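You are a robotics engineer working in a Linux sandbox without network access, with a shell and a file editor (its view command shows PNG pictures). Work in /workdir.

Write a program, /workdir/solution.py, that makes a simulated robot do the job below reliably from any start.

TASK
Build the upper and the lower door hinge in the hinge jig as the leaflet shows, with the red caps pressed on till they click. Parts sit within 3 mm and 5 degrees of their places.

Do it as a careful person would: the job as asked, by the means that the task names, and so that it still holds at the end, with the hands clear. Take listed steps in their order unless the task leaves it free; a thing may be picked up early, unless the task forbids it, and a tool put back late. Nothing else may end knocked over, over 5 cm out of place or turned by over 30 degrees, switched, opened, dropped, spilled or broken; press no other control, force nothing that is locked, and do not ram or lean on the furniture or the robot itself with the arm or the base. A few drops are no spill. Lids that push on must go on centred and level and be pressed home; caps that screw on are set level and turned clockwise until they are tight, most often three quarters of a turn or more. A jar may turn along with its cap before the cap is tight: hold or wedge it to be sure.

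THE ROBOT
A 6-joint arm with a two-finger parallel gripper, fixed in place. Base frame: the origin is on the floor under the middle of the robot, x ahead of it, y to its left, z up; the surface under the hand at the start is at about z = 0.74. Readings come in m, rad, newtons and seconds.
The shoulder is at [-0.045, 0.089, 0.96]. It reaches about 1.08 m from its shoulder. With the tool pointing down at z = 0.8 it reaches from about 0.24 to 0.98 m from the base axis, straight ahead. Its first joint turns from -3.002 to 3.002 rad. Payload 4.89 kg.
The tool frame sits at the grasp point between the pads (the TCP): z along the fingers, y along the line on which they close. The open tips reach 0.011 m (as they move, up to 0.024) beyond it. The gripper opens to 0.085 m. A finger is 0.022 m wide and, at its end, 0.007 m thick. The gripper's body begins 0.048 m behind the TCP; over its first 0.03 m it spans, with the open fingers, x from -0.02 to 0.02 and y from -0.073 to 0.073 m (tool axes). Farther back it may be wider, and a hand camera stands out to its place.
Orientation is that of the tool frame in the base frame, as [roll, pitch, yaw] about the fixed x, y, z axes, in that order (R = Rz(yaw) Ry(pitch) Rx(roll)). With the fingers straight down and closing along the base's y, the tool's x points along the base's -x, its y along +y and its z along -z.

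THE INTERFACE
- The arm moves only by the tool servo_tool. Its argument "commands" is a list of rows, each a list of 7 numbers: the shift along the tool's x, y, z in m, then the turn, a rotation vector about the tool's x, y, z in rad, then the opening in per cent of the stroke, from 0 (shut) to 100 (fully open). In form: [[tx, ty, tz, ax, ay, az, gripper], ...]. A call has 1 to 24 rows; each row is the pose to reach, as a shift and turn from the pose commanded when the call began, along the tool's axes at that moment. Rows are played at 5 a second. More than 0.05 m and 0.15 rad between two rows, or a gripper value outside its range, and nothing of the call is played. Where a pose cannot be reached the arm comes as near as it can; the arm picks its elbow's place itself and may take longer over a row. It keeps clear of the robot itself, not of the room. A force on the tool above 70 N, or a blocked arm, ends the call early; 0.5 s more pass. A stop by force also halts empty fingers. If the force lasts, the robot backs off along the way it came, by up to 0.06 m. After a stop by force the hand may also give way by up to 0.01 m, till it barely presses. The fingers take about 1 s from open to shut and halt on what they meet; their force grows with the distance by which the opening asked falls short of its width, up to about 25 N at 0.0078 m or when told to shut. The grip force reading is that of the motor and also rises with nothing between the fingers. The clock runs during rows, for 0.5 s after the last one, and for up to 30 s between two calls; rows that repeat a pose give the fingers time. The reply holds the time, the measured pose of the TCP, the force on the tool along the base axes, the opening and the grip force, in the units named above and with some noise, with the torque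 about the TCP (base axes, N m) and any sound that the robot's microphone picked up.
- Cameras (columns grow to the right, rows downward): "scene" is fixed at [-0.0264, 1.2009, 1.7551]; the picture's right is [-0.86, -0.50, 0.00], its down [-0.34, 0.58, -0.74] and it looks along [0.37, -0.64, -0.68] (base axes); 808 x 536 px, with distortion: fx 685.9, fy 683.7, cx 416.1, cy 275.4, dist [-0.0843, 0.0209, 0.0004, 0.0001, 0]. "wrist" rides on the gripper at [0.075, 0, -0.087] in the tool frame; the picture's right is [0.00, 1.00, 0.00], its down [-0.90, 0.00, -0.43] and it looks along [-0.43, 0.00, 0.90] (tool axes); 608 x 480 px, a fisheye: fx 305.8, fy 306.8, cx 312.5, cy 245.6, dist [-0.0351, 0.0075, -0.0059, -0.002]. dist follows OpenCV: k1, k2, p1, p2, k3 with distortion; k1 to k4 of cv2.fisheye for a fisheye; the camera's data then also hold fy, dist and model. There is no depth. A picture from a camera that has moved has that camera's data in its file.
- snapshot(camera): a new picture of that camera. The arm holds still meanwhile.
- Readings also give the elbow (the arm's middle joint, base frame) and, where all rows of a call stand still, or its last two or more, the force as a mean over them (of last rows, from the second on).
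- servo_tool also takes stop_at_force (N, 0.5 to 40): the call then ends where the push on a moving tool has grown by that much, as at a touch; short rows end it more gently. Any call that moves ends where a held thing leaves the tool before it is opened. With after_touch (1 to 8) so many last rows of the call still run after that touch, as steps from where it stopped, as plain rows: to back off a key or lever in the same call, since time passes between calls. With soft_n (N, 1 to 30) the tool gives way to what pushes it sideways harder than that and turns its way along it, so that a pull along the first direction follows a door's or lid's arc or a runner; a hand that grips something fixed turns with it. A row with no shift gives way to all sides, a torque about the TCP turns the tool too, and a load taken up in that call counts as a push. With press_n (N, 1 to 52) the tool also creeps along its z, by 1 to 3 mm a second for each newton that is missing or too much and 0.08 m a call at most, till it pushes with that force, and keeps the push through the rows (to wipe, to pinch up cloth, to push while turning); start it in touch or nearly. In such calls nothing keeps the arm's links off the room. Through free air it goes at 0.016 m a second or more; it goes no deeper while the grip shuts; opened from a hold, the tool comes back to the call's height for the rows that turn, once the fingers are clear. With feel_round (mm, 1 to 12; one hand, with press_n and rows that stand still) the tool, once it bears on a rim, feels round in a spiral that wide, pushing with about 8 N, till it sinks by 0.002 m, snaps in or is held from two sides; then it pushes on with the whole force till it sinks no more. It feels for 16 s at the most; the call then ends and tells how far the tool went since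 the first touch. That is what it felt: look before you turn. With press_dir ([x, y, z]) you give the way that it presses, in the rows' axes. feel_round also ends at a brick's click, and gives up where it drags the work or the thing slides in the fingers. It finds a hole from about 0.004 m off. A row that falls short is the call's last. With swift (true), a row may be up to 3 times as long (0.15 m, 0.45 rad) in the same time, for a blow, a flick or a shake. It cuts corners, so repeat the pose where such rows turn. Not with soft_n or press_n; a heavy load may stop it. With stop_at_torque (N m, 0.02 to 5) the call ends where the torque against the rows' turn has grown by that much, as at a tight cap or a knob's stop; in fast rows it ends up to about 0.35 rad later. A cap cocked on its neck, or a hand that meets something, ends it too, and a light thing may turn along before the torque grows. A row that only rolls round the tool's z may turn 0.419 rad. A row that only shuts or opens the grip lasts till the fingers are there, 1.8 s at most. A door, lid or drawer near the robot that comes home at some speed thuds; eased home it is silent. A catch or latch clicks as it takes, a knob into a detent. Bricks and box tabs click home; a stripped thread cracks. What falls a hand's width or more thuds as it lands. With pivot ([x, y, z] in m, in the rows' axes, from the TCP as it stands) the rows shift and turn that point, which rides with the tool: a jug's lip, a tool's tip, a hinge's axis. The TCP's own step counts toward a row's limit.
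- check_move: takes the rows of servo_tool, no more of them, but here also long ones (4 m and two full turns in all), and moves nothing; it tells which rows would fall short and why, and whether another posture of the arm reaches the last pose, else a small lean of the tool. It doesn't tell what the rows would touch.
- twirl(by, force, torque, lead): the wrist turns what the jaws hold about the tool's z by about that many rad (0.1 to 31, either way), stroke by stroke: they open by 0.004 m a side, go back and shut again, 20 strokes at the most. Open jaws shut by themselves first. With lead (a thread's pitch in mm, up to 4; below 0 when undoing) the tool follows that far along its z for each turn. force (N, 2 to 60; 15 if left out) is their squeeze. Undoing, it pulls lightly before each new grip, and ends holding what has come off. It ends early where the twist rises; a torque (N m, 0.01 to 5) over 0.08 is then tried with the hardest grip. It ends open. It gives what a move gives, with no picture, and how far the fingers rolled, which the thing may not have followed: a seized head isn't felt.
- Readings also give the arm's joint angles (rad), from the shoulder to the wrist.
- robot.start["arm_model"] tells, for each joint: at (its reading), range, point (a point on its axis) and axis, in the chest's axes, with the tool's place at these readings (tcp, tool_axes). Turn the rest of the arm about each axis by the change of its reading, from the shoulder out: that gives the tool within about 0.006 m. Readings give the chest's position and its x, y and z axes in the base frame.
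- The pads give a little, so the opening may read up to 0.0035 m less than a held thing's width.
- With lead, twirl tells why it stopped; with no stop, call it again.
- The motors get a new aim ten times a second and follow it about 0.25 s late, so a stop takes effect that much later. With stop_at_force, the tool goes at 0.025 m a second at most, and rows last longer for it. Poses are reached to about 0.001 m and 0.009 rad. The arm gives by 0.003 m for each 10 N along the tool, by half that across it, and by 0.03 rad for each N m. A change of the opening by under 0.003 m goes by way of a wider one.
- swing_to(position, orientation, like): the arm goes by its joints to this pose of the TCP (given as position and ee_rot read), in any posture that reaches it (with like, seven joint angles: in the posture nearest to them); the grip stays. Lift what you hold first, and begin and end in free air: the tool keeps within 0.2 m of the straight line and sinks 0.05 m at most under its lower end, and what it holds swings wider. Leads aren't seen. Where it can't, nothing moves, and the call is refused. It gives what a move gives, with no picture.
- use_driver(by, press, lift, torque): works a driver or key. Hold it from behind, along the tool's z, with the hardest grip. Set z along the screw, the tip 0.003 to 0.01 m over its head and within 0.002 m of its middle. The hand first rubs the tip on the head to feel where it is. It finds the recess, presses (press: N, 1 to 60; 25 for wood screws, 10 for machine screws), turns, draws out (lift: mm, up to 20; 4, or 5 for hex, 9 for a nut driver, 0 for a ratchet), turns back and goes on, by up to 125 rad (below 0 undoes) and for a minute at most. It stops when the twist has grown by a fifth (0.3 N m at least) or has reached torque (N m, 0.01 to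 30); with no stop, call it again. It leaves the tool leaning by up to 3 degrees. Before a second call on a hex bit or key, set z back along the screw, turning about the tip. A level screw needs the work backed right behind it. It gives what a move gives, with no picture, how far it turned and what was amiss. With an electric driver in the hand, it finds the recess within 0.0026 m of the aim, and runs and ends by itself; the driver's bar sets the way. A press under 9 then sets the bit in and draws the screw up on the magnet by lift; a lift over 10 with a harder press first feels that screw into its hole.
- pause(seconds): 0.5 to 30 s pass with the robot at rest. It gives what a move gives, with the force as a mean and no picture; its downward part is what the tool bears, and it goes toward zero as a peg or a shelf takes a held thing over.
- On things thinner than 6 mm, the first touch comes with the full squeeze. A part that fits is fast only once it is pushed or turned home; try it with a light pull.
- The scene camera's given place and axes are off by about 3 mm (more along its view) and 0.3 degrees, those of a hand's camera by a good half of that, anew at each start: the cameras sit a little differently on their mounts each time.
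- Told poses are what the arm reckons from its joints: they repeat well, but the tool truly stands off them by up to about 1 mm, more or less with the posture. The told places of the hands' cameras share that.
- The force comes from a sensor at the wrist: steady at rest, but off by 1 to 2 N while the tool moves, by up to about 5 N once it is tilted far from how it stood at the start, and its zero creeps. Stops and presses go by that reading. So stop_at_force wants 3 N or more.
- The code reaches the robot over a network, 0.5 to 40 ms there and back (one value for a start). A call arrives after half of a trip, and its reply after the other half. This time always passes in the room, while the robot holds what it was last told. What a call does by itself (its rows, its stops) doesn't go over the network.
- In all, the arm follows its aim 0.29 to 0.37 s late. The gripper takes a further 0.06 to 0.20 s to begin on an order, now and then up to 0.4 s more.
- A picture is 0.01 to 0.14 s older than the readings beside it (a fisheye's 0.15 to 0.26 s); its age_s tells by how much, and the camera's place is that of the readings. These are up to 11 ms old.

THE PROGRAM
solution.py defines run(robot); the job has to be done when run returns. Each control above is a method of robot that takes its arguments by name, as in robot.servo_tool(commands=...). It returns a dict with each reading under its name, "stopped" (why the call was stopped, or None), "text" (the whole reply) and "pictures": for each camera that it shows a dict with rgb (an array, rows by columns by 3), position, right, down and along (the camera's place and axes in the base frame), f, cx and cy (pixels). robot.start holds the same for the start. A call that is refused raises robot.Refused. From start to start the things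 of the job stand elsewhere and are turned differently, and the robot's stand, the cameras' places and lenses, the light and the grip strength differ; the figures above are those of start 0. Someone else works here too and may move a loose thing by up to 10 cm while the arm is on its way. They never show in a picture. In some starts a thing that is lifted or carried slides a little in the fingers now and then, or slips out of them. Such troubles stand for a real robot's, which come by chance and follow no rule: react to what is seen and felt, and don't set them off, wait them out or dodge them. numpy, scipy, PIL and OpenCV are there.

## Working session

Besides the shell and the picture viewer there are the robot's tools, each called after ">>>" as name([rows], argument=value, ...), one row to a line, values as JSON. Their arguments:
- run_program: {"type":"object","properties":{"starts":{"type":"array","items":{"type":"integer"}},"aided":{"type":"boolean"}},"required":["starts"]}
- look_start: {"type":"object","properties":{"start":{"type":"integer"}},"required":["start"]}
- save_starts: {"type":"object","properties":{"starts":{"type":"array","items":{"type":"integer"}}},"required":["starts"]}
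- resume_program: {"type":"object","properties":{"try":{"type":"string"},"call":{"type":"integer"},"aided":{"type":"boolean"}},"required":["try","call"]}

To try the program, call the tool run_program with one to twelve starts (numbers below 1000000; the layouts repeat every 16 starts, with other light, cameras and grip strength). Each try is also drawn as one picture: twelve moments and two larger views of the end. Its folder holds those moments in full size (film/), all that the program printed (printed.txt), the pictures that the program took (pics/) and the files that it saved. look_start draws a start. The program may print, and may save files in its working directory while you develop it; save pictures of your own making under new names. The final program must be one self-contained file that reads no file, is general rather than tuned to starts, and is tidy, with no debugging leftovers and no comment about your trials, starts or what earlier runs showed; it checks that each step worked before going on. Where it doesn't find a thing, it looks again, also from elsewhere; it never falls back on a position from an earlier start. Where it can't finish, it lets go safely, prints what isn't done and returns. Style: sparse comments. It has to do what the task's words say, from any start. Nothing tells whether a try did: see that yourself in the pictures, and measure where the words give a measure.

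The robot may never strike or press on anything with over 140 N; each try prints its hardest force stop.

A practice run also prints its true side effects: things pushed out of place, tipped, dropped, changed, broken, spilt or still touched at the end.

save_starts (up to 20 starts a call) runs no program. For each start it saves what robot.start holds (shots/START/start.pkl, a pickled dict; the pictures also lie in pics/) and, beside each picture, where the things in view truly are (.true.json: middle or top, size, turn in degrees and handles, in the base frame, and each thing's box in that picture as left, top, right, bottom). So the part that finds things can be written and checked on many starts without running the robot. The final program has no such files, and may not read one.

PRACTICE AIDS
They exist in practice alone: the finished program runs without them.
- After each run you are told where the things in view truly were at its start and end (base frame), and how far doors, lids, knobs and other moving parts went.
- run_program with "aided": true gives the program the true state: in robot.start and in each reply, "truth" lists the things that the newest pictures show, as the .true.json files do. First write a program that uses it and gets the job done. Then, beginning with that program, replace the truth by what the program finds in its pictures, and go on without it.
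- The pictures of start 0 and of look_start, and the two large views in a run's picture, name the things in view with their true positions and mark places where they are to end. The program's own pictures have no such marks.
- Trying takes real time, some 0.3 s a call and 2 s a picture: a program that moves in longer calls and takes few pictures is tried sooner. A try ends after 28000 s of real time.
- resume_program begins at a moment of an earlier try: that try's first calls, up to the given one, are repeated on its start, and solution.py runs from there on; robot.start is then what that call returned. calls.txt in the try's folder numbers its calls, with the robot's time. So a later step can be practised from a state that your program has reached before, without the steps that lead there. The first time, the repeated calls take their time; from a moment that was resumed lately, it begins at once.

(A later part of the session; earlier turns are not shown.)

>>> run_program(starts=[32,33,34,35,36,37,38,40,44,45,46,47], aided=true)

```text
start 32: the program ran to its end; ended at 377 s after 194 calls; force stops 0; side effects: none; picture: runs/008_start32/film.png
truly, at the start (base frame, m): hinge pin middle [0.499, 0.728, 0.777], turned -43.0 degrees; short hinge bracket middle [0.581, -0.184, 0.76], turned 66.0 degrees; short hinge leaf middle [0.447, 0.091, 0.758], turned -147.0 degrees; flanged bush middle [0.4, 0.445, 0.748], turned 130.0 degrees; flanged bush middle [0.575, 0.523, 0.758], turned -92.0 degrees; nylon washer middle [0.643, 0.625, 0.761], turned -92.0 degrees; hinge pin middle [0.355, 0.508, 0.777], turned -76.0 degrees; long hinge bracket middle [0.645, -0.048, 0.76], turned -31.0 degrees; long hinge leaf middle [0.347, -0.055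, 0.758], turned 30.0 degrees; flanged bush middle [0.482, 0.608, 0.748], turned 30.0 degrees; flanged bush middle [0.573, 0.471, 0.758], turned -92.0 degrees; nylon washer middle [0.641, 0.573, 0.761], turned -92.0 degrees; red locking cap middle [0.37, 0.357, 0.748], turned -172.0 degrees; red locking cap middle [0.483, 0.406, 0.748], turned -97.0 degrees
truly, at the end (base frame, m): hinge pin middle [0.58, 0.205, 0.791], turned -88.0 degrees; short hinge bracket middle [0.595, 0.34, 0.78], turned -91.0 degrees; short hinge leaf middle [0.581, 0.325, 0.802], turned 179.0 degrees; flanged bush middle [0.575, 0.523, 0.758], turned -92.0 degrees; nylon washer middle [0.643, 0.625, 0.761], turned -92.0 degrees; hinge pin middle [0.58, 0.34, 0.791], turned -106.0 degrees; long hinge bracket middle [0.605, 0.205, 0.78], turned -90.0 degrees; long hinge leaf middle [0.347, -0.055, 0.758], turned 30.0 degrees; flanged bush middle [0.579, 0.205, 0.788], turned -1.0 degrees; flanged bush middle [0.573, 0.471, 0.758], turned -92.0 degrees; nylon washer middle [0.641, 0.573, 0.761], turned -92.0 degrees; red locking cap middle [0.37, 0.357, 0.748], turned -172.0 degrees; red locking cap middle [0.483, 0.406, 0.748], turned -97.0 degrees

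start 33: the program ran to its end; ended at 578 s after 265 calls; force stops 0; side effects: none; picture: runs/008_start33/film.png
truly, at the start (base frame, m): hinge pin middle [0.611, -0.406, 0.777], turned 45.0 degrees; short hinge leaf middle [0.143, -0.593, 0.758], turned 139.0 degrees; flanged bush middle [0.346, -0.38, 0.748], turned -24.0 degrees; flanged bush middle [0.434, -0.492, 0.758], turned -135.0 degrees; nylon washer middle [0.554, -0.465, 0.761], turned -135.0 degrees; hinge pin middle [0.501, -0.703, 0.777], turned -67.0 degrees; long hinge leaf middle [0.055, -0.801, 0.758], turned 2.0 degrees; flanged bush middle [0.411, -0.804, 0.748], turned 96.0 degrees; flanged bush middle [0.397, -0.529, 0.758], turned -135.0 degrees; nylon washer middle [0.517, -0.501, 0.761], turned -135.0 degrees; red locking cap middle [0.694, -0.571, 0.748], turned 129.0 degrees; red locking cap middle [0.5, -0.312, 0.748], turned -18.0 degrees; peg board middle [0.499, -0.52, 0.753], turned -135.0 degrees; blue tilt wedge middle [0.67, -0.264, 0.79], turned -135.0 degrees
truly, at the end (base frame, m): short hinge bracket middle [0.343, -0.64, 0.78], turned -135.0 degrees; short hinge leaf middle [0.322, -0.64, 0.802], turned 136.0 degrees; flanged bush middle [0.332, -0.629, 0.806], turned -152.0 degrees; nylon washer middle [0.332, -0.629, 0.816], turned 167.0 degrees; long hinge bracket middle [0.255, -0.742, 0.78], turned -135.0 degrees; long hinge leaf middle [0.22, -0.742, 0.802], turned 135.0 degrees; nylon washer middle [0.237, -0.724, 0.816], turned -164.0 degrees; red locking cap middle [0.237, -0.724, 0.827], turned 99.0 degrees; red locking cap middle [0.332, -0.629, 0.827], turned -49.0 degrees; leaflet middle [0.496, -0.933, 0.873], turned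 -130.0 degrees; peg board middle [0.499, -0.52, 0.753], turned -135.0 degrees

start 34: the program ran to its end; ended at 679 s after 318 calls; force stops 0; side effects: none; picture: runs/008_start34/film.png
truly, at the start (base frame, m): hinge pin middle [0.346, 0.694, 0.777], turned 82.0 degrees; short hinge bracket middle [0.729, 0.366, 0.76], turned 76.0 degrees; short hinge leaf middle [0.46, 0.053, 0.758], turned -38.0 degrees; flanged bush middle [0.691, 0.451, 0.748], turned 44.0 degrees; flanged bush middle [0.555, 0.559, 0.758], turned -90.0 degrees; nylon washer middle [0.62, 0.663, 0.761], turned -90.0 degrees; hinge pin middle [0.761, 0.489, 0.777], turned -22.0 degrees; long hinge bracket middle [0.679, 0.028, 0.76], turned 172.0 degrees; long hinge leaf middle [0.731, 0.132, 0.758], turned -165.0 degrees; flanged bush middle [0.649, 0.758, 0.748], turned -91.0 degrees; flanged bush middle [0.555, 0.507, 0.758], turned -90.0 degrees; nylon washer middle [0.62, 0.611, 0.761], turned -90.0 degrees; red locking cap middle [0.441, 0.47, 0.748], turned 12.0 degrees; red locking cap middle [0.692, 0.689, 0.758], turned -171.0 degrees; leaflet middle [0.917, 0.364, 0.873], turned -92.0 degrees
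truly, at the end (base frame, m): short hinge bracket middle [0.595, 0.39, 0.78], turned -89.0 degrees; short hinge leaf middle [0.58, 0.375, 0.802], turned -179.0 degrees; flanged bush middle [0.58, 0.39, 0.806], turned -109.0 degrees; nylon washer middle [0.58, 0.39, 0.816], turned -109.0 degrees; long hinge bracket middle [0.605, 0.255, 0.78], turned -90.0 degrees; long hinge leaf middle [0.58, 0.23, 0.802], turned 180.0 degrees; flanged bush middle [0.58, 0.255, 0.806], turned -109.0 degrees; nylon washer middle [0.58, 0.255, 0.816], turned -146.0 degrees; red locking cap middle [0.58, 0.39, 0.827], turned -3.0 degrees; red locking cap middle [0.58, 0.255, 0.827], turned 157.0 degrees; leaflet middle [0.917, 0.364, 0.873], turned -92.0 degrees; peg board middle [0.62, 0.585, 0.753], turned -90.0 degrees

start 35: the program ran to its end; ended at 595 s after 266 calls; force stops 0; side effects: none; picture: runs/008_start35/film.png
truly, at the start (base frame, m): hinge pin middle [0.5, 0.38, 0.777], turned -154.0 degrees; short hinge bracket middle [0.618, -0.089, 0.76], turned -97.0 degrees; short hinge leaf middle [0.476, 0.15, 0.758], turned -164.0 degrees; flanged bush middle [0.501, 0.241, 0.748], turned -35.0 degrees; flanged bush middle [0.617, 0.426, 0.758], turned -85.0 degrees; nylon washer middle [0.673, 0.535, 0.761], turned -85.0 degrees; hinge pin middle [0.736, 0.305, 0.748], turned 9.0 degrees; long hinge bracket middle [0.722, -0.183, 0.76], turned -15.0 degrees; long hinge leaf middle [0.49, -0.122, 0.758], turned 57.0 degrees; flanged bush middle [0.552, 0.073, 0.748], turned 76.0 degrees; flanged bush middle [0.621, 0.375, 0.758], turned -85.0 degrees; nylon washer middle [0.677, 0.483, 0.761], turned -85.0 degrees; red locking cap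 middle [0.953, 0.378, 0.748], turned 94.0 degrees; red locking cap middle [0.773, 0.21, 0.748], turned -157.0 degrees; peg board middle [0.679, 0.457, 0.753], turned -85.0 degrees
truly, at the end (base frame, m): short hinge bracket middle [0.645, 0.24, 0.78], turned -91.0 degrees; short hinge leaf middle [0.629, 0.225, 0.802], turned 180.0 degrees; flanged bush middle [0.63, 0.105, 0.788], turned -50.0 degrees; flanged bush middle [0.63, 0.24, 0.806], turned -108.0 degrees; nylon washer middle [0.63, 0.24, 0.816], turned -106.0 degrees; hinge pin middle [0.63, 0.105, 0.791], turned -117.0 degrees; long hinge bracket middle [0.655, 0.104, 0.78], turned -90.0 degrees; long hinge leaf middle [0.63, 0.08, 0.802], turned 179.0 degrees; flanged bush middle [0.63, 0.105, 0.806], turned -109.0 degrees; nylon washer middle [0.63, 0.105, 0.816], turned -120.0 degrees; red locking cap middle [0.953, 0.378, 0.748], turned 94.0 degrees; red locking cap middle [0.63, 0.24, 0.827], turned -156.0 degrees; peg board middle [0.679, 0.457, 0.753], turned -85.0 degrees; leaflet middle [0.927, 0.093, 0.873], turned -82.0 degrees; red tilt wedge middle [0.715, 0.744, 0.797], turned -90.0 degrees; blue tilt wedge middle [0.61, 0.737, 0.79], turned -90.0 degrees

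start 36: the program ran to its end; ended at 502 s after 257 calls; force stops 0; side effects: none; picture: runs/008_start36/film.png
truly, at the start (base frame, m): hinge pin middle [0.541, 0.422, 0.777], turned 46.0 degrees; short hinge bracket middle [0.543, 0.017, 0.76], turned 103.0 degrees; short hinge leaf middle [0.772, 0.302, 0.758], turned 48.0 degrees; flanged bush middle [0.602, 0.698, 0.758], turned 143.0 degrees; flanged bush middle [0.611, 0.564, 0.758], turned -89.0 degrees; nylon washer middle [0.675, 0.669, 0.761], turned -89.0 degrees; hinge pin middle [0.673, 0.749, 0.777], turned -57.0 degrees; long hinge bracket middle [0.55, -0.117, 0.76], turned 95.0 degrees; long hinge leaf middle [0.471, 0.278, 0.758], turned -38.0 degrees; flanged bush middle [0.473, 0.511, 0.748], turned 21.0 degrees; flanged bush middle [0.611, 0.513, 0.758], turned -89.0 degrees; nylon washer middle [0.675, 0.617, 0.761], turned -89.0 degrees; red locking cap middle [0.75, 0.623, 0.758], turned 109.0 degrees; red locking cap middle [0.515, 0.582, 0.748], turned -49.0 degrees
truly, at the end (base frame, m): short hinge bracket middle [0.645, 0.39, 0.78], turned -90.0 degrees; short hinge leaf middle [0.63, 0.374, 0.802], turned 180.0 degrees; flanged bush middle [0.63, 0.39, 0.806], turned -109.0 degrees; nylon washer middle [0.63, 0.255, 0.816], turned -120.0 degrees; long hinge bracket middle [0.655, 0.255, 0.78], turned -90.0 degrees; long hinge leaf middle [0.63, 0.23, 0.802], turned 180.0 degrees; flanged bush middle [0.63, 0.255, 0.806], turned -107.0 degrees; nylon washer middle [0.63, 0.39, 0.816], turned -149.0 degrees; red locking cap middle [0.63, 0.255, 0.827], turned 76.0 degrees; red locking cap middle [0.63, 0.39, 0.827], turned -65.0 degrees; leaflet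 middle [0.946, 0.242, 0.873], turned -97.0 degrees; peg board middle [0.675, 0.591, 0.753], turned -89.0 degrees

start 37: the program ran to its end; ended at 552 s after 276 calls; force stops 0; side effects: none; picture: runs/008_start37/film.png
truly, at the start (base frame, m): hinge pin middle [0.691, 0.589, 0.787], turned -37.0 degrees; short hinge bracket middle [0.717, 0.129, 0.76], turned -104.0 degrees; short hinge leaf middle [0.506, 0.022, 0.758], turned 15.0 degrees; flanged bush middle [0.67, 0.476, 0.758], turned 150.0 degrees; flanged bush middle [0.542, 0.537, 0.758], turned -82.0 degrees; nylon washer middle [0.592, 0.649, 0.761], turned -82.0 degrees; hinge pin middle [0.79, 0.46, 0.777], turned -129.0 degrees; long hinge bracket middle [0.645, -0.024, 0.76], turned 176.0 degrees; long hinge leaf middle [0.521, -0.116, 0.758], turned -79.0 degrees; flanged bush middle [0.371, 0.603, 0.748], turned 24.0 degrees; flanged bush middle [0.55, 0.485, 0.758], turned -82.0 degrees; nylon washer middle [0.599, 0.598, 0.761], turned -82.0 degrees; red locking cap middle [0.806, 0.655, 0.748], turned 87.0 degrees; red locking cap middle [0.708, 0.365, 0.748], turned -70.0 degrees; leaflet middle [0.893, 0.21, 0.873], turned -89.0 degrees
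truly, at the end (base frame, m): short hinge bracket middle [0.595, 0.39, 0.78], turned -90.0 degrees; short hinge leaf middle [0.581, 0.375, 0.802], turned 180.0 degrees; flanged bush middle [0.581, 0.39, 0.788], turned 147.0 degrees; flanged bush middle [0.58, 0.39, 0.806], turned -74.0 degrees; nylon washer middle [0.58, 0.39, 0.816], turned -120.0 degrees; long hinge bracket middle [0.605, 0.255, 0.78], turned -90.0 degrees; long hinge leaf middle [0.58, 0.23, 0.802], turned -179.0 degrees; flanged bush middle [0.58, 0.255, 0.806], turned -166.0 degrees; nylon washer middle [0.58, 0.255, 0.816], turned -150.0 degrees; red locking cap middle [0.579, 0.255, 0.827], turned 57.0 degrees; red locking cap middle [0.58, 0.39, 0.827], turned -70.0 degrees; leaflet middle [0.893, 0.21, 0.873], turned -89.0 degrees; peg board middle [0.603, 0.572, 0.753], turned -82.0 degrees

start 38: the program ran to its end; ended at 512 s after 261 calls; force stops 0; side effects: none; picture: runs/008_start38/film.png
truly, at the start (base frame, m): hinge pin middle [0.48, 0.508, 0.787], turned 152.0 degrees; short hinge bracket middle [0.782, -0.167, 0.76], turned -101.0 degrees; short hinge leaf middle [0.472, 0.018, 0.758], turned 105.0 degrees; flanged bush middle [0.631, 0.587, 0.748], turned -164.0 degrees; flanged bush middle [0.493, 0.391, 0.758], turned -91.0 degrees; nylon washer middle [0.56, 0.493, 0.761], turned -91.0 degrees; hinge pin middle [0.607, 0.458, 0.787], turned 22.0 degrees; long hinge bracket middle [0.61, -0.069, 0.76], turned 14.0 degrees; long hinge leaf middle [0.531, -0.251, 0.758], turned 13.0 degrees; flanged bush middle [0.626, 0.512, 0.758], turned -101.0 degrees; flanged bush middle [0.492, 0.339, 0.758], turned -91.0 degrees; nylon washer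 middle [0.559, 0.441, 0.761], turned -91.0 degrees; red locking cap middle [0.722, 0.086, 0.748], turned 71.0 degrees; red locking cap middle [0.818, 0.486, 0.748], turned -88.0 degrees
truly, at the end (base frame, m): short hinge bracket middle [0.595, 0.24, 0.78], turned -91.0 degrees; short hinge leaf middle [0.581, 0.225, 0.802], turned 180.0 degrees; flanged bush middle [0.58, 0.24, 0.806], turned -109.0 degrees; nylon washer middle [0.58, 0.24, 0.816], turned -166.0 degrees; long hinge bracket middle [0.605, 0.105, 0.78], turned -90.0 degrees; long hinge leaf middle [0.58, 0.08, 0.802], turned -180.0 degrees; flanged bush middle [0.58, 0.105, 0.806], turned -24.0 degrees; nylon washer middle [0.58, 0.105, 0.816], turned 165.0 degrees; red locking cap middle [0.58, 0.24, 0.827], turned 86.0 degrees; red locking cap middle [0.58, 0.105, 0.827], turned -118.0 degrees; leaflet middle [0.887, 0.176, 0.873], turned -85.0 degrees; peg board middle [0.558, 0.417, 0.753], turned -92.0 degrees

start 40: the program did not end by itself; ended at 312 s after 175 calls; force stops 0; side effects: none; picture: runs/008_start40/film.png
truly, at the start (base frame, m): hinge pin middle [0.87, 0.143, 0.777], turned -175.0 degrees; short hinge bracket middle [0.871, -0.113, 0.76], turned -37.0 degrees; short hinge leaf middle [0.827, -0.226, 0.758], turned 176.0 degrees; flanged bush middle [0.757, 0.485, 0.748], turned -147.0 degrees; flanged bush middle [0.705, 0.309, 0.758], turned -90.0 degrees; nylon washer middle [0.77, 0.413, 0.761], turned -90.0 degrees; hinge pin middle [0.866, 0.245, 0.787], turned 16.0 degrees; long hinge bracket middle [0.808, -0.397, 0.76], turned -36.0 degrees; long hinge leaf middle [0.582, -0.388, 0.758], turned -24.0 degrees; flanged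 bush middle [0.559, 0.231, 0.748], turned 172.0 degrees; flanged bush middle [0.705, 0.257, 0.758], turned -90.0 degrees; nylon washer middle [0.77, 0.361, 0.761], turned -90.0 degrees; red locking cap middle [0.627, 0.235, 0.748], turned 99.0 degrees; red locking cap middle [0.609, 0.126, 0.748], turned 19.0 degrees
truly, at the end (base frame, m): hinge pin middle [0.73, 0.005, 0.791], turned 169.0 degrees; short hinge bracket middle [0.745, 0.139, 0.78], turned -90.0 degrees; short hinge leaf middle [0.73, 0.125, 0.802], turned 179.0 degrees; flanged bush middle [0.705, 0.309, 0.758], turned -90.0 degrees; nylon washer middle [0.77, 0.413, 0.761], turned -90.0 degrees; hinge pin middle [0.73, 0.14, 0.791], turned 14.0 degrees; long hinge bracket middle [0.755, 0.005, 0.78], turned -89.0 degrees; long hinge leaf middle [0.731, -0.02, 0.802], turned 180.0 degrees; flanged bush middle [0.73, 0.14, 0.788], turned 154.0 degrees; flanged bush middle [0.73, 0.14, 0.806], turned -90.0 degrees; nylon washer middle [0.77, 0.361, 0.761], turned -90.0 degrees; red locking cap middle [0.627, 0.235, 0.748], turned 99.0 degrees; red locking cap middle [0.609, 0.126, 0.748], turned 19.0 degrees; peg board middle [0.77, 0.335, 0.753], turned -90.0 degrees; blue tilt wedge middle [0.71, 0.637, 0.79], turned -90.0 degrees; red tilt wedge middle [0.815, 0.644, 0.797], turned -90.0 degrees
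q0.70 ERR [-0.7  0.1  0.6] tilt -3
[ 96   176s] lower short -0.5 off [-0.5 -0.1] f[ 0.3 -0.2  0.8] 
[ 99   179s] check_seat -0.8 ERR [-0.6 -0.1 -0.4] tilt -0 
[ 99   179s] fit === DONE bush 
[101   182s] seek bush/0 (757.5,485.4,748.5) y0.0 t0.0 q0.83 ERR [-0.5 -0.4 -0.5] tilt -0 
[107   191s] take plan c0.01 w14 pick (757.5,485.4,769.7) y-150.0 t180.0 o28 jig (730.5,5.1,809.6) y180.0 t179.9 gap 13.6 
[109   195s] in hand [-0.4  0.  -0.1] 0.0deg q0.75 ERR [-1.  -0.5 -1. ] tilt -0
[112   202s] lower short 0.1 off [-0.1 -0.3] f[-0.1 -0.6 -0.2] 
[115   205s] check_seat -1.0 ERR [-1.5 -0.1 -0.5] tilt -0 
[115   205s] fit === DONE bush 
[117   209s] seek short leaf/0 (827.0,-225.9,758.2) y176.7 t0.0 q0.73 ERR [ 0.  -0.1 -0.2] tilt -0 yaw -1 
[123   219s]    STOP stopped in row 7: the held thing left the tool; the commanded pose is now the measured one [0.8254, -0.2547, 0.8821] [-0.5, -0.5, -0.7]
[123   219s] TROUBLE in confirm_load it slipped from the fingers
[127   226s] seek short leaf/0 (825.5,-260.7,758.4) y170.4 t0.0 q0.62 ERR [-0.5  0.7 -0.4] tilt -0 yaw -1 <5.3s>
[133   236s] take plan c0.18 w48 pick (820.7,-289.5,776.5) y80.4 t180.0 o62 jig (730.5,96.2,820.3) y90.0 t179.9 gap 48.0 
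[135   240s] in hand [-0.1  0.   0.4] 0.4deg q0.54 ERR [-0.2  0.2 -0.7] tilt -1 yaw -1
[137   245s] lower short 0.3 off [-0.6 -0.5] f[-1.4 -0.8 -2.1] 
[140   249s] check_seat -0.1 ERR [-0.6 -0.3 -0.2] tilt -0 yaw -1 
[140   249s] fit === DONE short leaf <7.4s>
[142   253s] seek long leaf/0 (582.1,-388.8,758.0) y-24.4 t0.0 q0.79 ERR [-0.1  0.8 -0. ] tilt -0 yaw 0 
[148   263s] take plan c0.34 w48 pick (598.3,-353.2,776.0) y65.6 t180.0 o62 jig (730.4,-58.8,820.4) y-90.0 t179.9 gap 48.0 
[151   271s] in hand [-0.5  0.  -0.1] 0.6deg q0.64 ERR [-0.4 -0.6 -1.4] tilt 1 yaw 0
[153   277s] lower short 0.2 off [ 0.4 -0.3] f[-0.1  0.1 -2.4] 
[156   280s] check_seat -1.0 ERR [ 0.5 -0.3 -0.4] tilt -0 yaw 0 
[156   280s] fit === DONE long leaf 
[158   284s] seek bush/1 (705.6,257.4,758.2) y90.1 t180.0 q0.67 ERR [-0.6 -0.4 -0.2] tilt 0 
[164   293s] take plan c0.62 w24 pick (705.6,257.4,787.3) y-179.9 t180.0 o38 jig (730.6,140.1,835.4) y180.0 t179.9 gap 24.0 
[166   295s] in hand [-0.1  0.   0.2] 0.0deg q0.77 ERR [-0.9  0.3 -0.3] tilt 0
[168   300s] lower short 0.2 off [ 0.5 -0.2] f[-0.1 -0.4  0.2] 
[171   303s] check_seat 0.0 ERR [-0.6 -0.2 -0.4] tilt 0 
[171   303s] fit === DONE bush <2.1s>
[173   306s] seek bush/1 (705.4,309.7,758.2) y90.1 t180.0 q0.71 ERR [-0.4 -0.7 -0.2] tilt 0 <3.4s>

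start 44: the program ran to its end; ended at 452 s after 240 calls; force stops 0; side effects: none; picture: runs/008_start44/film.png
truly, at the start (base frame, m): hinge pin middle [0.406, 0.549, 0.777], turned 167.0 degrees; short hinge bracket middle [0.635, -0.111, 0.76], turned -23.0 degrees; short hinge leaf middle [0.715, -0.016, 0.758], turned 34.0 degrees; flanged bush middle [0.847, 0.382, 0.748], turned -137.0 degrees; flanged bush middle [0.578, 0.458, 0.758], turned -91.0 degrees; nylon washer middle [0.645, 0.561, 0.761], turned -91.0 degrees; hinge pin middle [0.687, 0.478, 0.787], turned -44.0 degrees; long hinge bracket middle [0.421, 0.012, 0.76], turned -109.0 degrees; long hinge leaf middle [0.608, -0.237, 0.758], turned 66.0 degrees; flanged bush middle [0.442, 0.236, 0.748], turned 1.0 degrees; flanged bush middle [0.577, 0.406, 0.758], turned -91.0 degrees; nylon washer middle [0.644, 0.509, 0.761], turned -91.0 degrees; red locking cap middle [0.444, 0.461, 0.748], turned -26.0 degrees; red locking cap middle [0.738, 0.33, 0.748], turned 166.0 degrees; peg board middle [0.644, 0.483, 0.753], turned -91.0 degrees
truly, at the end (base frame, m): short hinge bracket middle [0.595, 0.29, 0.78], turned -90.0 degrees; short hinge leaf middle [0.581, 0.274, 0.802], turned 180.0 degrees; nylon washer middle [0.58, 0.29, 0.816], turned -106.0 degrees; long hinge bracket middle [0.605, 0.155, 0.78], turned -90.0 degrees; long hinge leaf middle [0.58, 0.13, 0.802], turned -180.0 degrees; flanged bush middle [0.58, 0.29, 0.806], turned -108.0 degrees; nylon washer middle [0.579, 0.155, 0.816], turned -119.0 degrees; red locking cap middle [0.58, 0.155, 0.827], turned -56.0 degrees; red locking cap middle [0.58, 0.29, 0.827], turned 166.0 degrees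; leaflet middle [0.892, 0.086, 0.873], turned -96.0 degrees; peg board middle [0.644, 0.483, 0.753], turned -91.0 degrees

start 45: the program ran to its end; ended at 472 s after 243 calls; force stops 0; side effects: none; picture: runs/008_start45/film.png
truly, at the start (base frame, m): hinge pin middle [0.808, 0.372, 0.777], turned -86.0 degrees; short hinge bracket middle [0.536, -0.187, 0.76], turned -41.0 degrees; short hinge leaf middle [0.617, -0.326, 0.758], turned 167.0 degrees; flanged bush middle [0.463, 0.11, 0.748], turned 90.0 degrees; flanged bush middle [0.548, 0.348, 0.758], turned -93.0 degrees; nylon washer middle [0.619, 0.449, 0.761], turned -93.0 degrees; hinge pin middle [0.708, 0.066, 0.777], turned -145.0 degrees; long hinge bracket middle [0.774, -0.185, 0.76], turned 44.0 degrees; long hinge leaf middle [0.387, 0.006, 0.758], turned 128.0 degrees; flanged bush middle [0.419, 0.361, 0.748], turned 129.0 degrees; flanged bush middle [0.546, 0.296, 0.758], turned -93.0 degrees; nylon washer middle [0.616, 0.397, 0.761], turned -93.0 degrees; red locking cap middle [0.607, 0.297, 0.758], turned -24.0 degrees; red locking cap middle [0.72, 0.184, 0.748], turned -114.0 degrees; leaflet middle [0.876, 0.12, 0.873], turned -91.0 degrees; peg board middle [0.615, 0.371, 0.753], turned -93.0 degrees
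truly, at the end (base frame, m): short hinge bracket middle [0.595, 0.19, 0.78], turned -90.0 degrees; short hinge leaf middle [0.58, 0.175, 0.802], turned 179.0 degrees; flanged bush middle [0.58, 0.19, 0.806], turned -120.0 degrees; nylon washer middle [0.58, 0.19, 0.816], turned -90.0 degrees; long hinge bracket middle [0.605, 0.055, 0.78], turned -91.0 degrees; long hinge leaf middle [0.58, 0.03, 0.802], turned 180.0 degrees; nylon washer middle [0.58, 0.055, 0.816], turned -120.0 degrees; red locking cap middle [0.58, 0.055, 0.827], turned -53.0 degrees; red locking cap middle [0.58, 0.19, 0.827], turned -114.0 degrees; leaflet middle [0.876, 0.12, 0.873], turned -91.0 degrees; peg board middle [0.615, 0.371, 0.753], turned -93.0 degrees

start 46: the program ran to its end; ended at 1166 s after 532 calls; force stops 0; side effects: none; picture: runs/008_start46/film.png
truly, at the start (base frame, m): hinge pin middle [0.38, 0.204, 0.777], turned -137.0 degrees; short hinge bracket middle [0.704, 0.245, 0.76], turned -51.0 degrees; short hinge leaf middle [0.609, -0.087, 0.758], turned 85.0 degrees; flanged bush middle [0.389, 0.296, 0.748], turned 18.0 degrees; flanged bush middle [0.555, 0.459, 0.758], turned -90.0 degrees; nylon washer middle [0.62, 0.563, 0.761], turned -90.0 degrees; hinge pin middle [0.46, 0.297, 0.777], turned 168.0 degrees; long hinge bracket middle [0.473, 0.139, 0.76], turned 5.0 degrees; long hinge leaf middle [0.831, -0.125, 0.758], turned 13.0 degrees; flanged bush middle [0.381, 0.425, 0.748], turned -143.0 degrees; flanged bush middle [0.555, 0.407, 0.758], turned -90.0 degrees; nylon washer middle [0.62, 0.511, 0.761], turned -90.0 degrees; red locking cap middle [0.736, 0.318, 0.748], turned 140.0 degrees; red locking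 cap middle [0.417, 0.364, 0.748], turned -131.0 degrees; peg board middle [0.62, 0.485, 0.753], turned -90.0 degrees
truly, at the end (base frame, m): hinge pin middle [0.579, 0.155, 0.791], turned -153.0 degrees; short hinge bracket middle [0.704, 0.245, 0.76], turned -51.0 degrees; short hinge leaf middle [0.609, -0.087, 0.758], turned 85.0 degrees; flanged bush middle [0.389, 0.296, 0.748], turned 18.0 degrees; flanged bush middle [0.555, 0.459, 0.758], turned -90.0 degrees; nylon washer middle [0.62, 0.563, 0.761], turned -90.0 degrees; hinge pin middle [0.58, 0.29, 0.791], turned 167.0 degrees; long hinge bracket middle [0.473, 0.139, 0.76], turned 5.0 degrees; long hinge leaf middle [0.831, -0.125, 0.758], turned 13.0 degrees; flanged bush middle [0.381, 0.425, 0.748], turned -143.0 degrees; flanged bush middle [0.555, 0.407, 0.758], turned -90.0 degrees; nylon washer middle [0.62, 0.511, 0.761], turned -90.0 degrees; red locking cap middle [0.736, 0.318, 0.748], turned 140.0 degrees; red locking cap middle [0.417, 0.364, 0.748], turned -131.0 degrees; leaflet middle [0.889, 0.267, 0.873], turned -85.0 degrees; peg board middle [0.62, 0.485, 0.753], turned -90.0 degrees

start 47: the program ran to its end; ended at 485 s after 246 calls; force stops 0; side effects: none; picture: runs/008_start47/film.png
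truly, at the start (base frame, m): hinge pin middle [0.855, 0.036, 0.787], turned -78.0 degrees; short hinge bracket middle [0.53, -0.499, 0.76], turned 157.0 degrees; short hinge leaf middle [0.594, -0.667, 0.758], turned 137.0 degrees; flanged bush middle [0.585, -0.106, 0.748], turned -160.0 degrees; flanged bush middle [0.788, -0.068, 0.758], turned -135.0 degrees; nylon washer middle [0.907, -0.04, 0.761], turned -135.0 degrees; hinge pin middle [0.873, -0.148, 0.787], turned -157.0 degrees; long hinge bracket middle [0.256, -0.324, 0.76], turned -140.0 degrees; long hinge leaf middle [0.404, -0.352, 0.758], turned 163.0 degrees; flanged bush middle [0.819, 0.004, 0.758], turned -83.0 degrees; flanged bush middle [0.751, -0.105, 0.758], turned -135.0 degrees; nylon washer middle [0.87, -0.077, 0.761], turned -135.0 degrees; red locking cap middle [0.834, -0.261, 0.748], turned 61.0 degrees; red locking cap middle [1.014, -0.184, 0.748], turned -160.0 degrees; leaflet middle [0.884, -0.47, 0.873], turned -130.0 degrees
truly, at the end (base frame, m): short hinge bracket middle [0.697, -0.216, 0.78], turned -135.0 degrees; short hinge leaf middle [0.675, -0.216, 0.802], turned 135.0 degrees; nylon washer middle [0.686, -0.205, 0.816], turned -151.0 degrees; long hinge bracket middle [0.608, -0.318, 0.78], turned -135.0 degrees; long hinge leaf middle [0.573, -0.318, 0.802], turned 135.0 degrees; flanged bush middle [0.686, -0.205, 0.806], turned -153.0 degrees; nylon washer middle [0.59, -0.3, 0.816], turned -165.0 degrees; red locking cap middle [0.59, -0.301, 0.827], turned 91.0 degrees; red locking cap middle [0.686, -0.205, 0.827], turned -175.0 degrees; leaflet middle [0.884, -0.47, 0.873], turned -130.0 degrees; peg board middle [0.852, -0.095, 0.753], turned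 -135.0 degrees
```

```bash
cd /workdir; ls; ls dev dev/src; ls runs | tail -30; wc -l dev/src/*
```

```text
dev
pics
runs
shots
solution.py
start0
tmp
dev:
build.py
collect.py
ds.py
fing.py
fitlib.py
geo.py
jig.py
jig2.py
jig3.py
jig4.py
jigpar.pkl
jigpar2.pkl
jigpar_1.0.pkl
jigpar_1.6.pkl
jigpar_2.2.pkl
lg.py
parts.py
rel.py
sm.py
small.py
sol.py
spy.py
src
t1.py
t10.py
t11.py
t12.py
t13.py
t14.py
t15.py
t16.py
t17.py
t18.py
t19.py
t2.py
t20.py
t3.py
t4.py
t5.py
t6.py
t7.py
t8.py
t9.py
x1.py

dev/src:
a_shapes.py
b_hand.py
c_view.py
d_fixtures.py
e_fit.py
f_parts.py
g_plan.py
h_job.py
002_start0
003_start0
004_start0
005_start0
006_start0
007_start17
007_start18
007_start19
007_start20
007_start21
007_start22
007_start23
007_start24
007_start25
007_start26
007_start27
007_start31
008_start32
008_start33
008_start34
008_start35
008_start36
008_start37
008_start38
008_start40
008_start44
008_start45
008_start46
008_start47
  219 dev/src/a_shapes.py
  146 dev/src/b_hand.py
  134 dev/src/c_view.py
  104 dev/src/d_fixtures.py
  135 dev/src/e_fit.py
  245 dev/src/f_parts.py
  261 dev/src/g_plan.py
  396 dev/src/h_job.py
 1640 total
```

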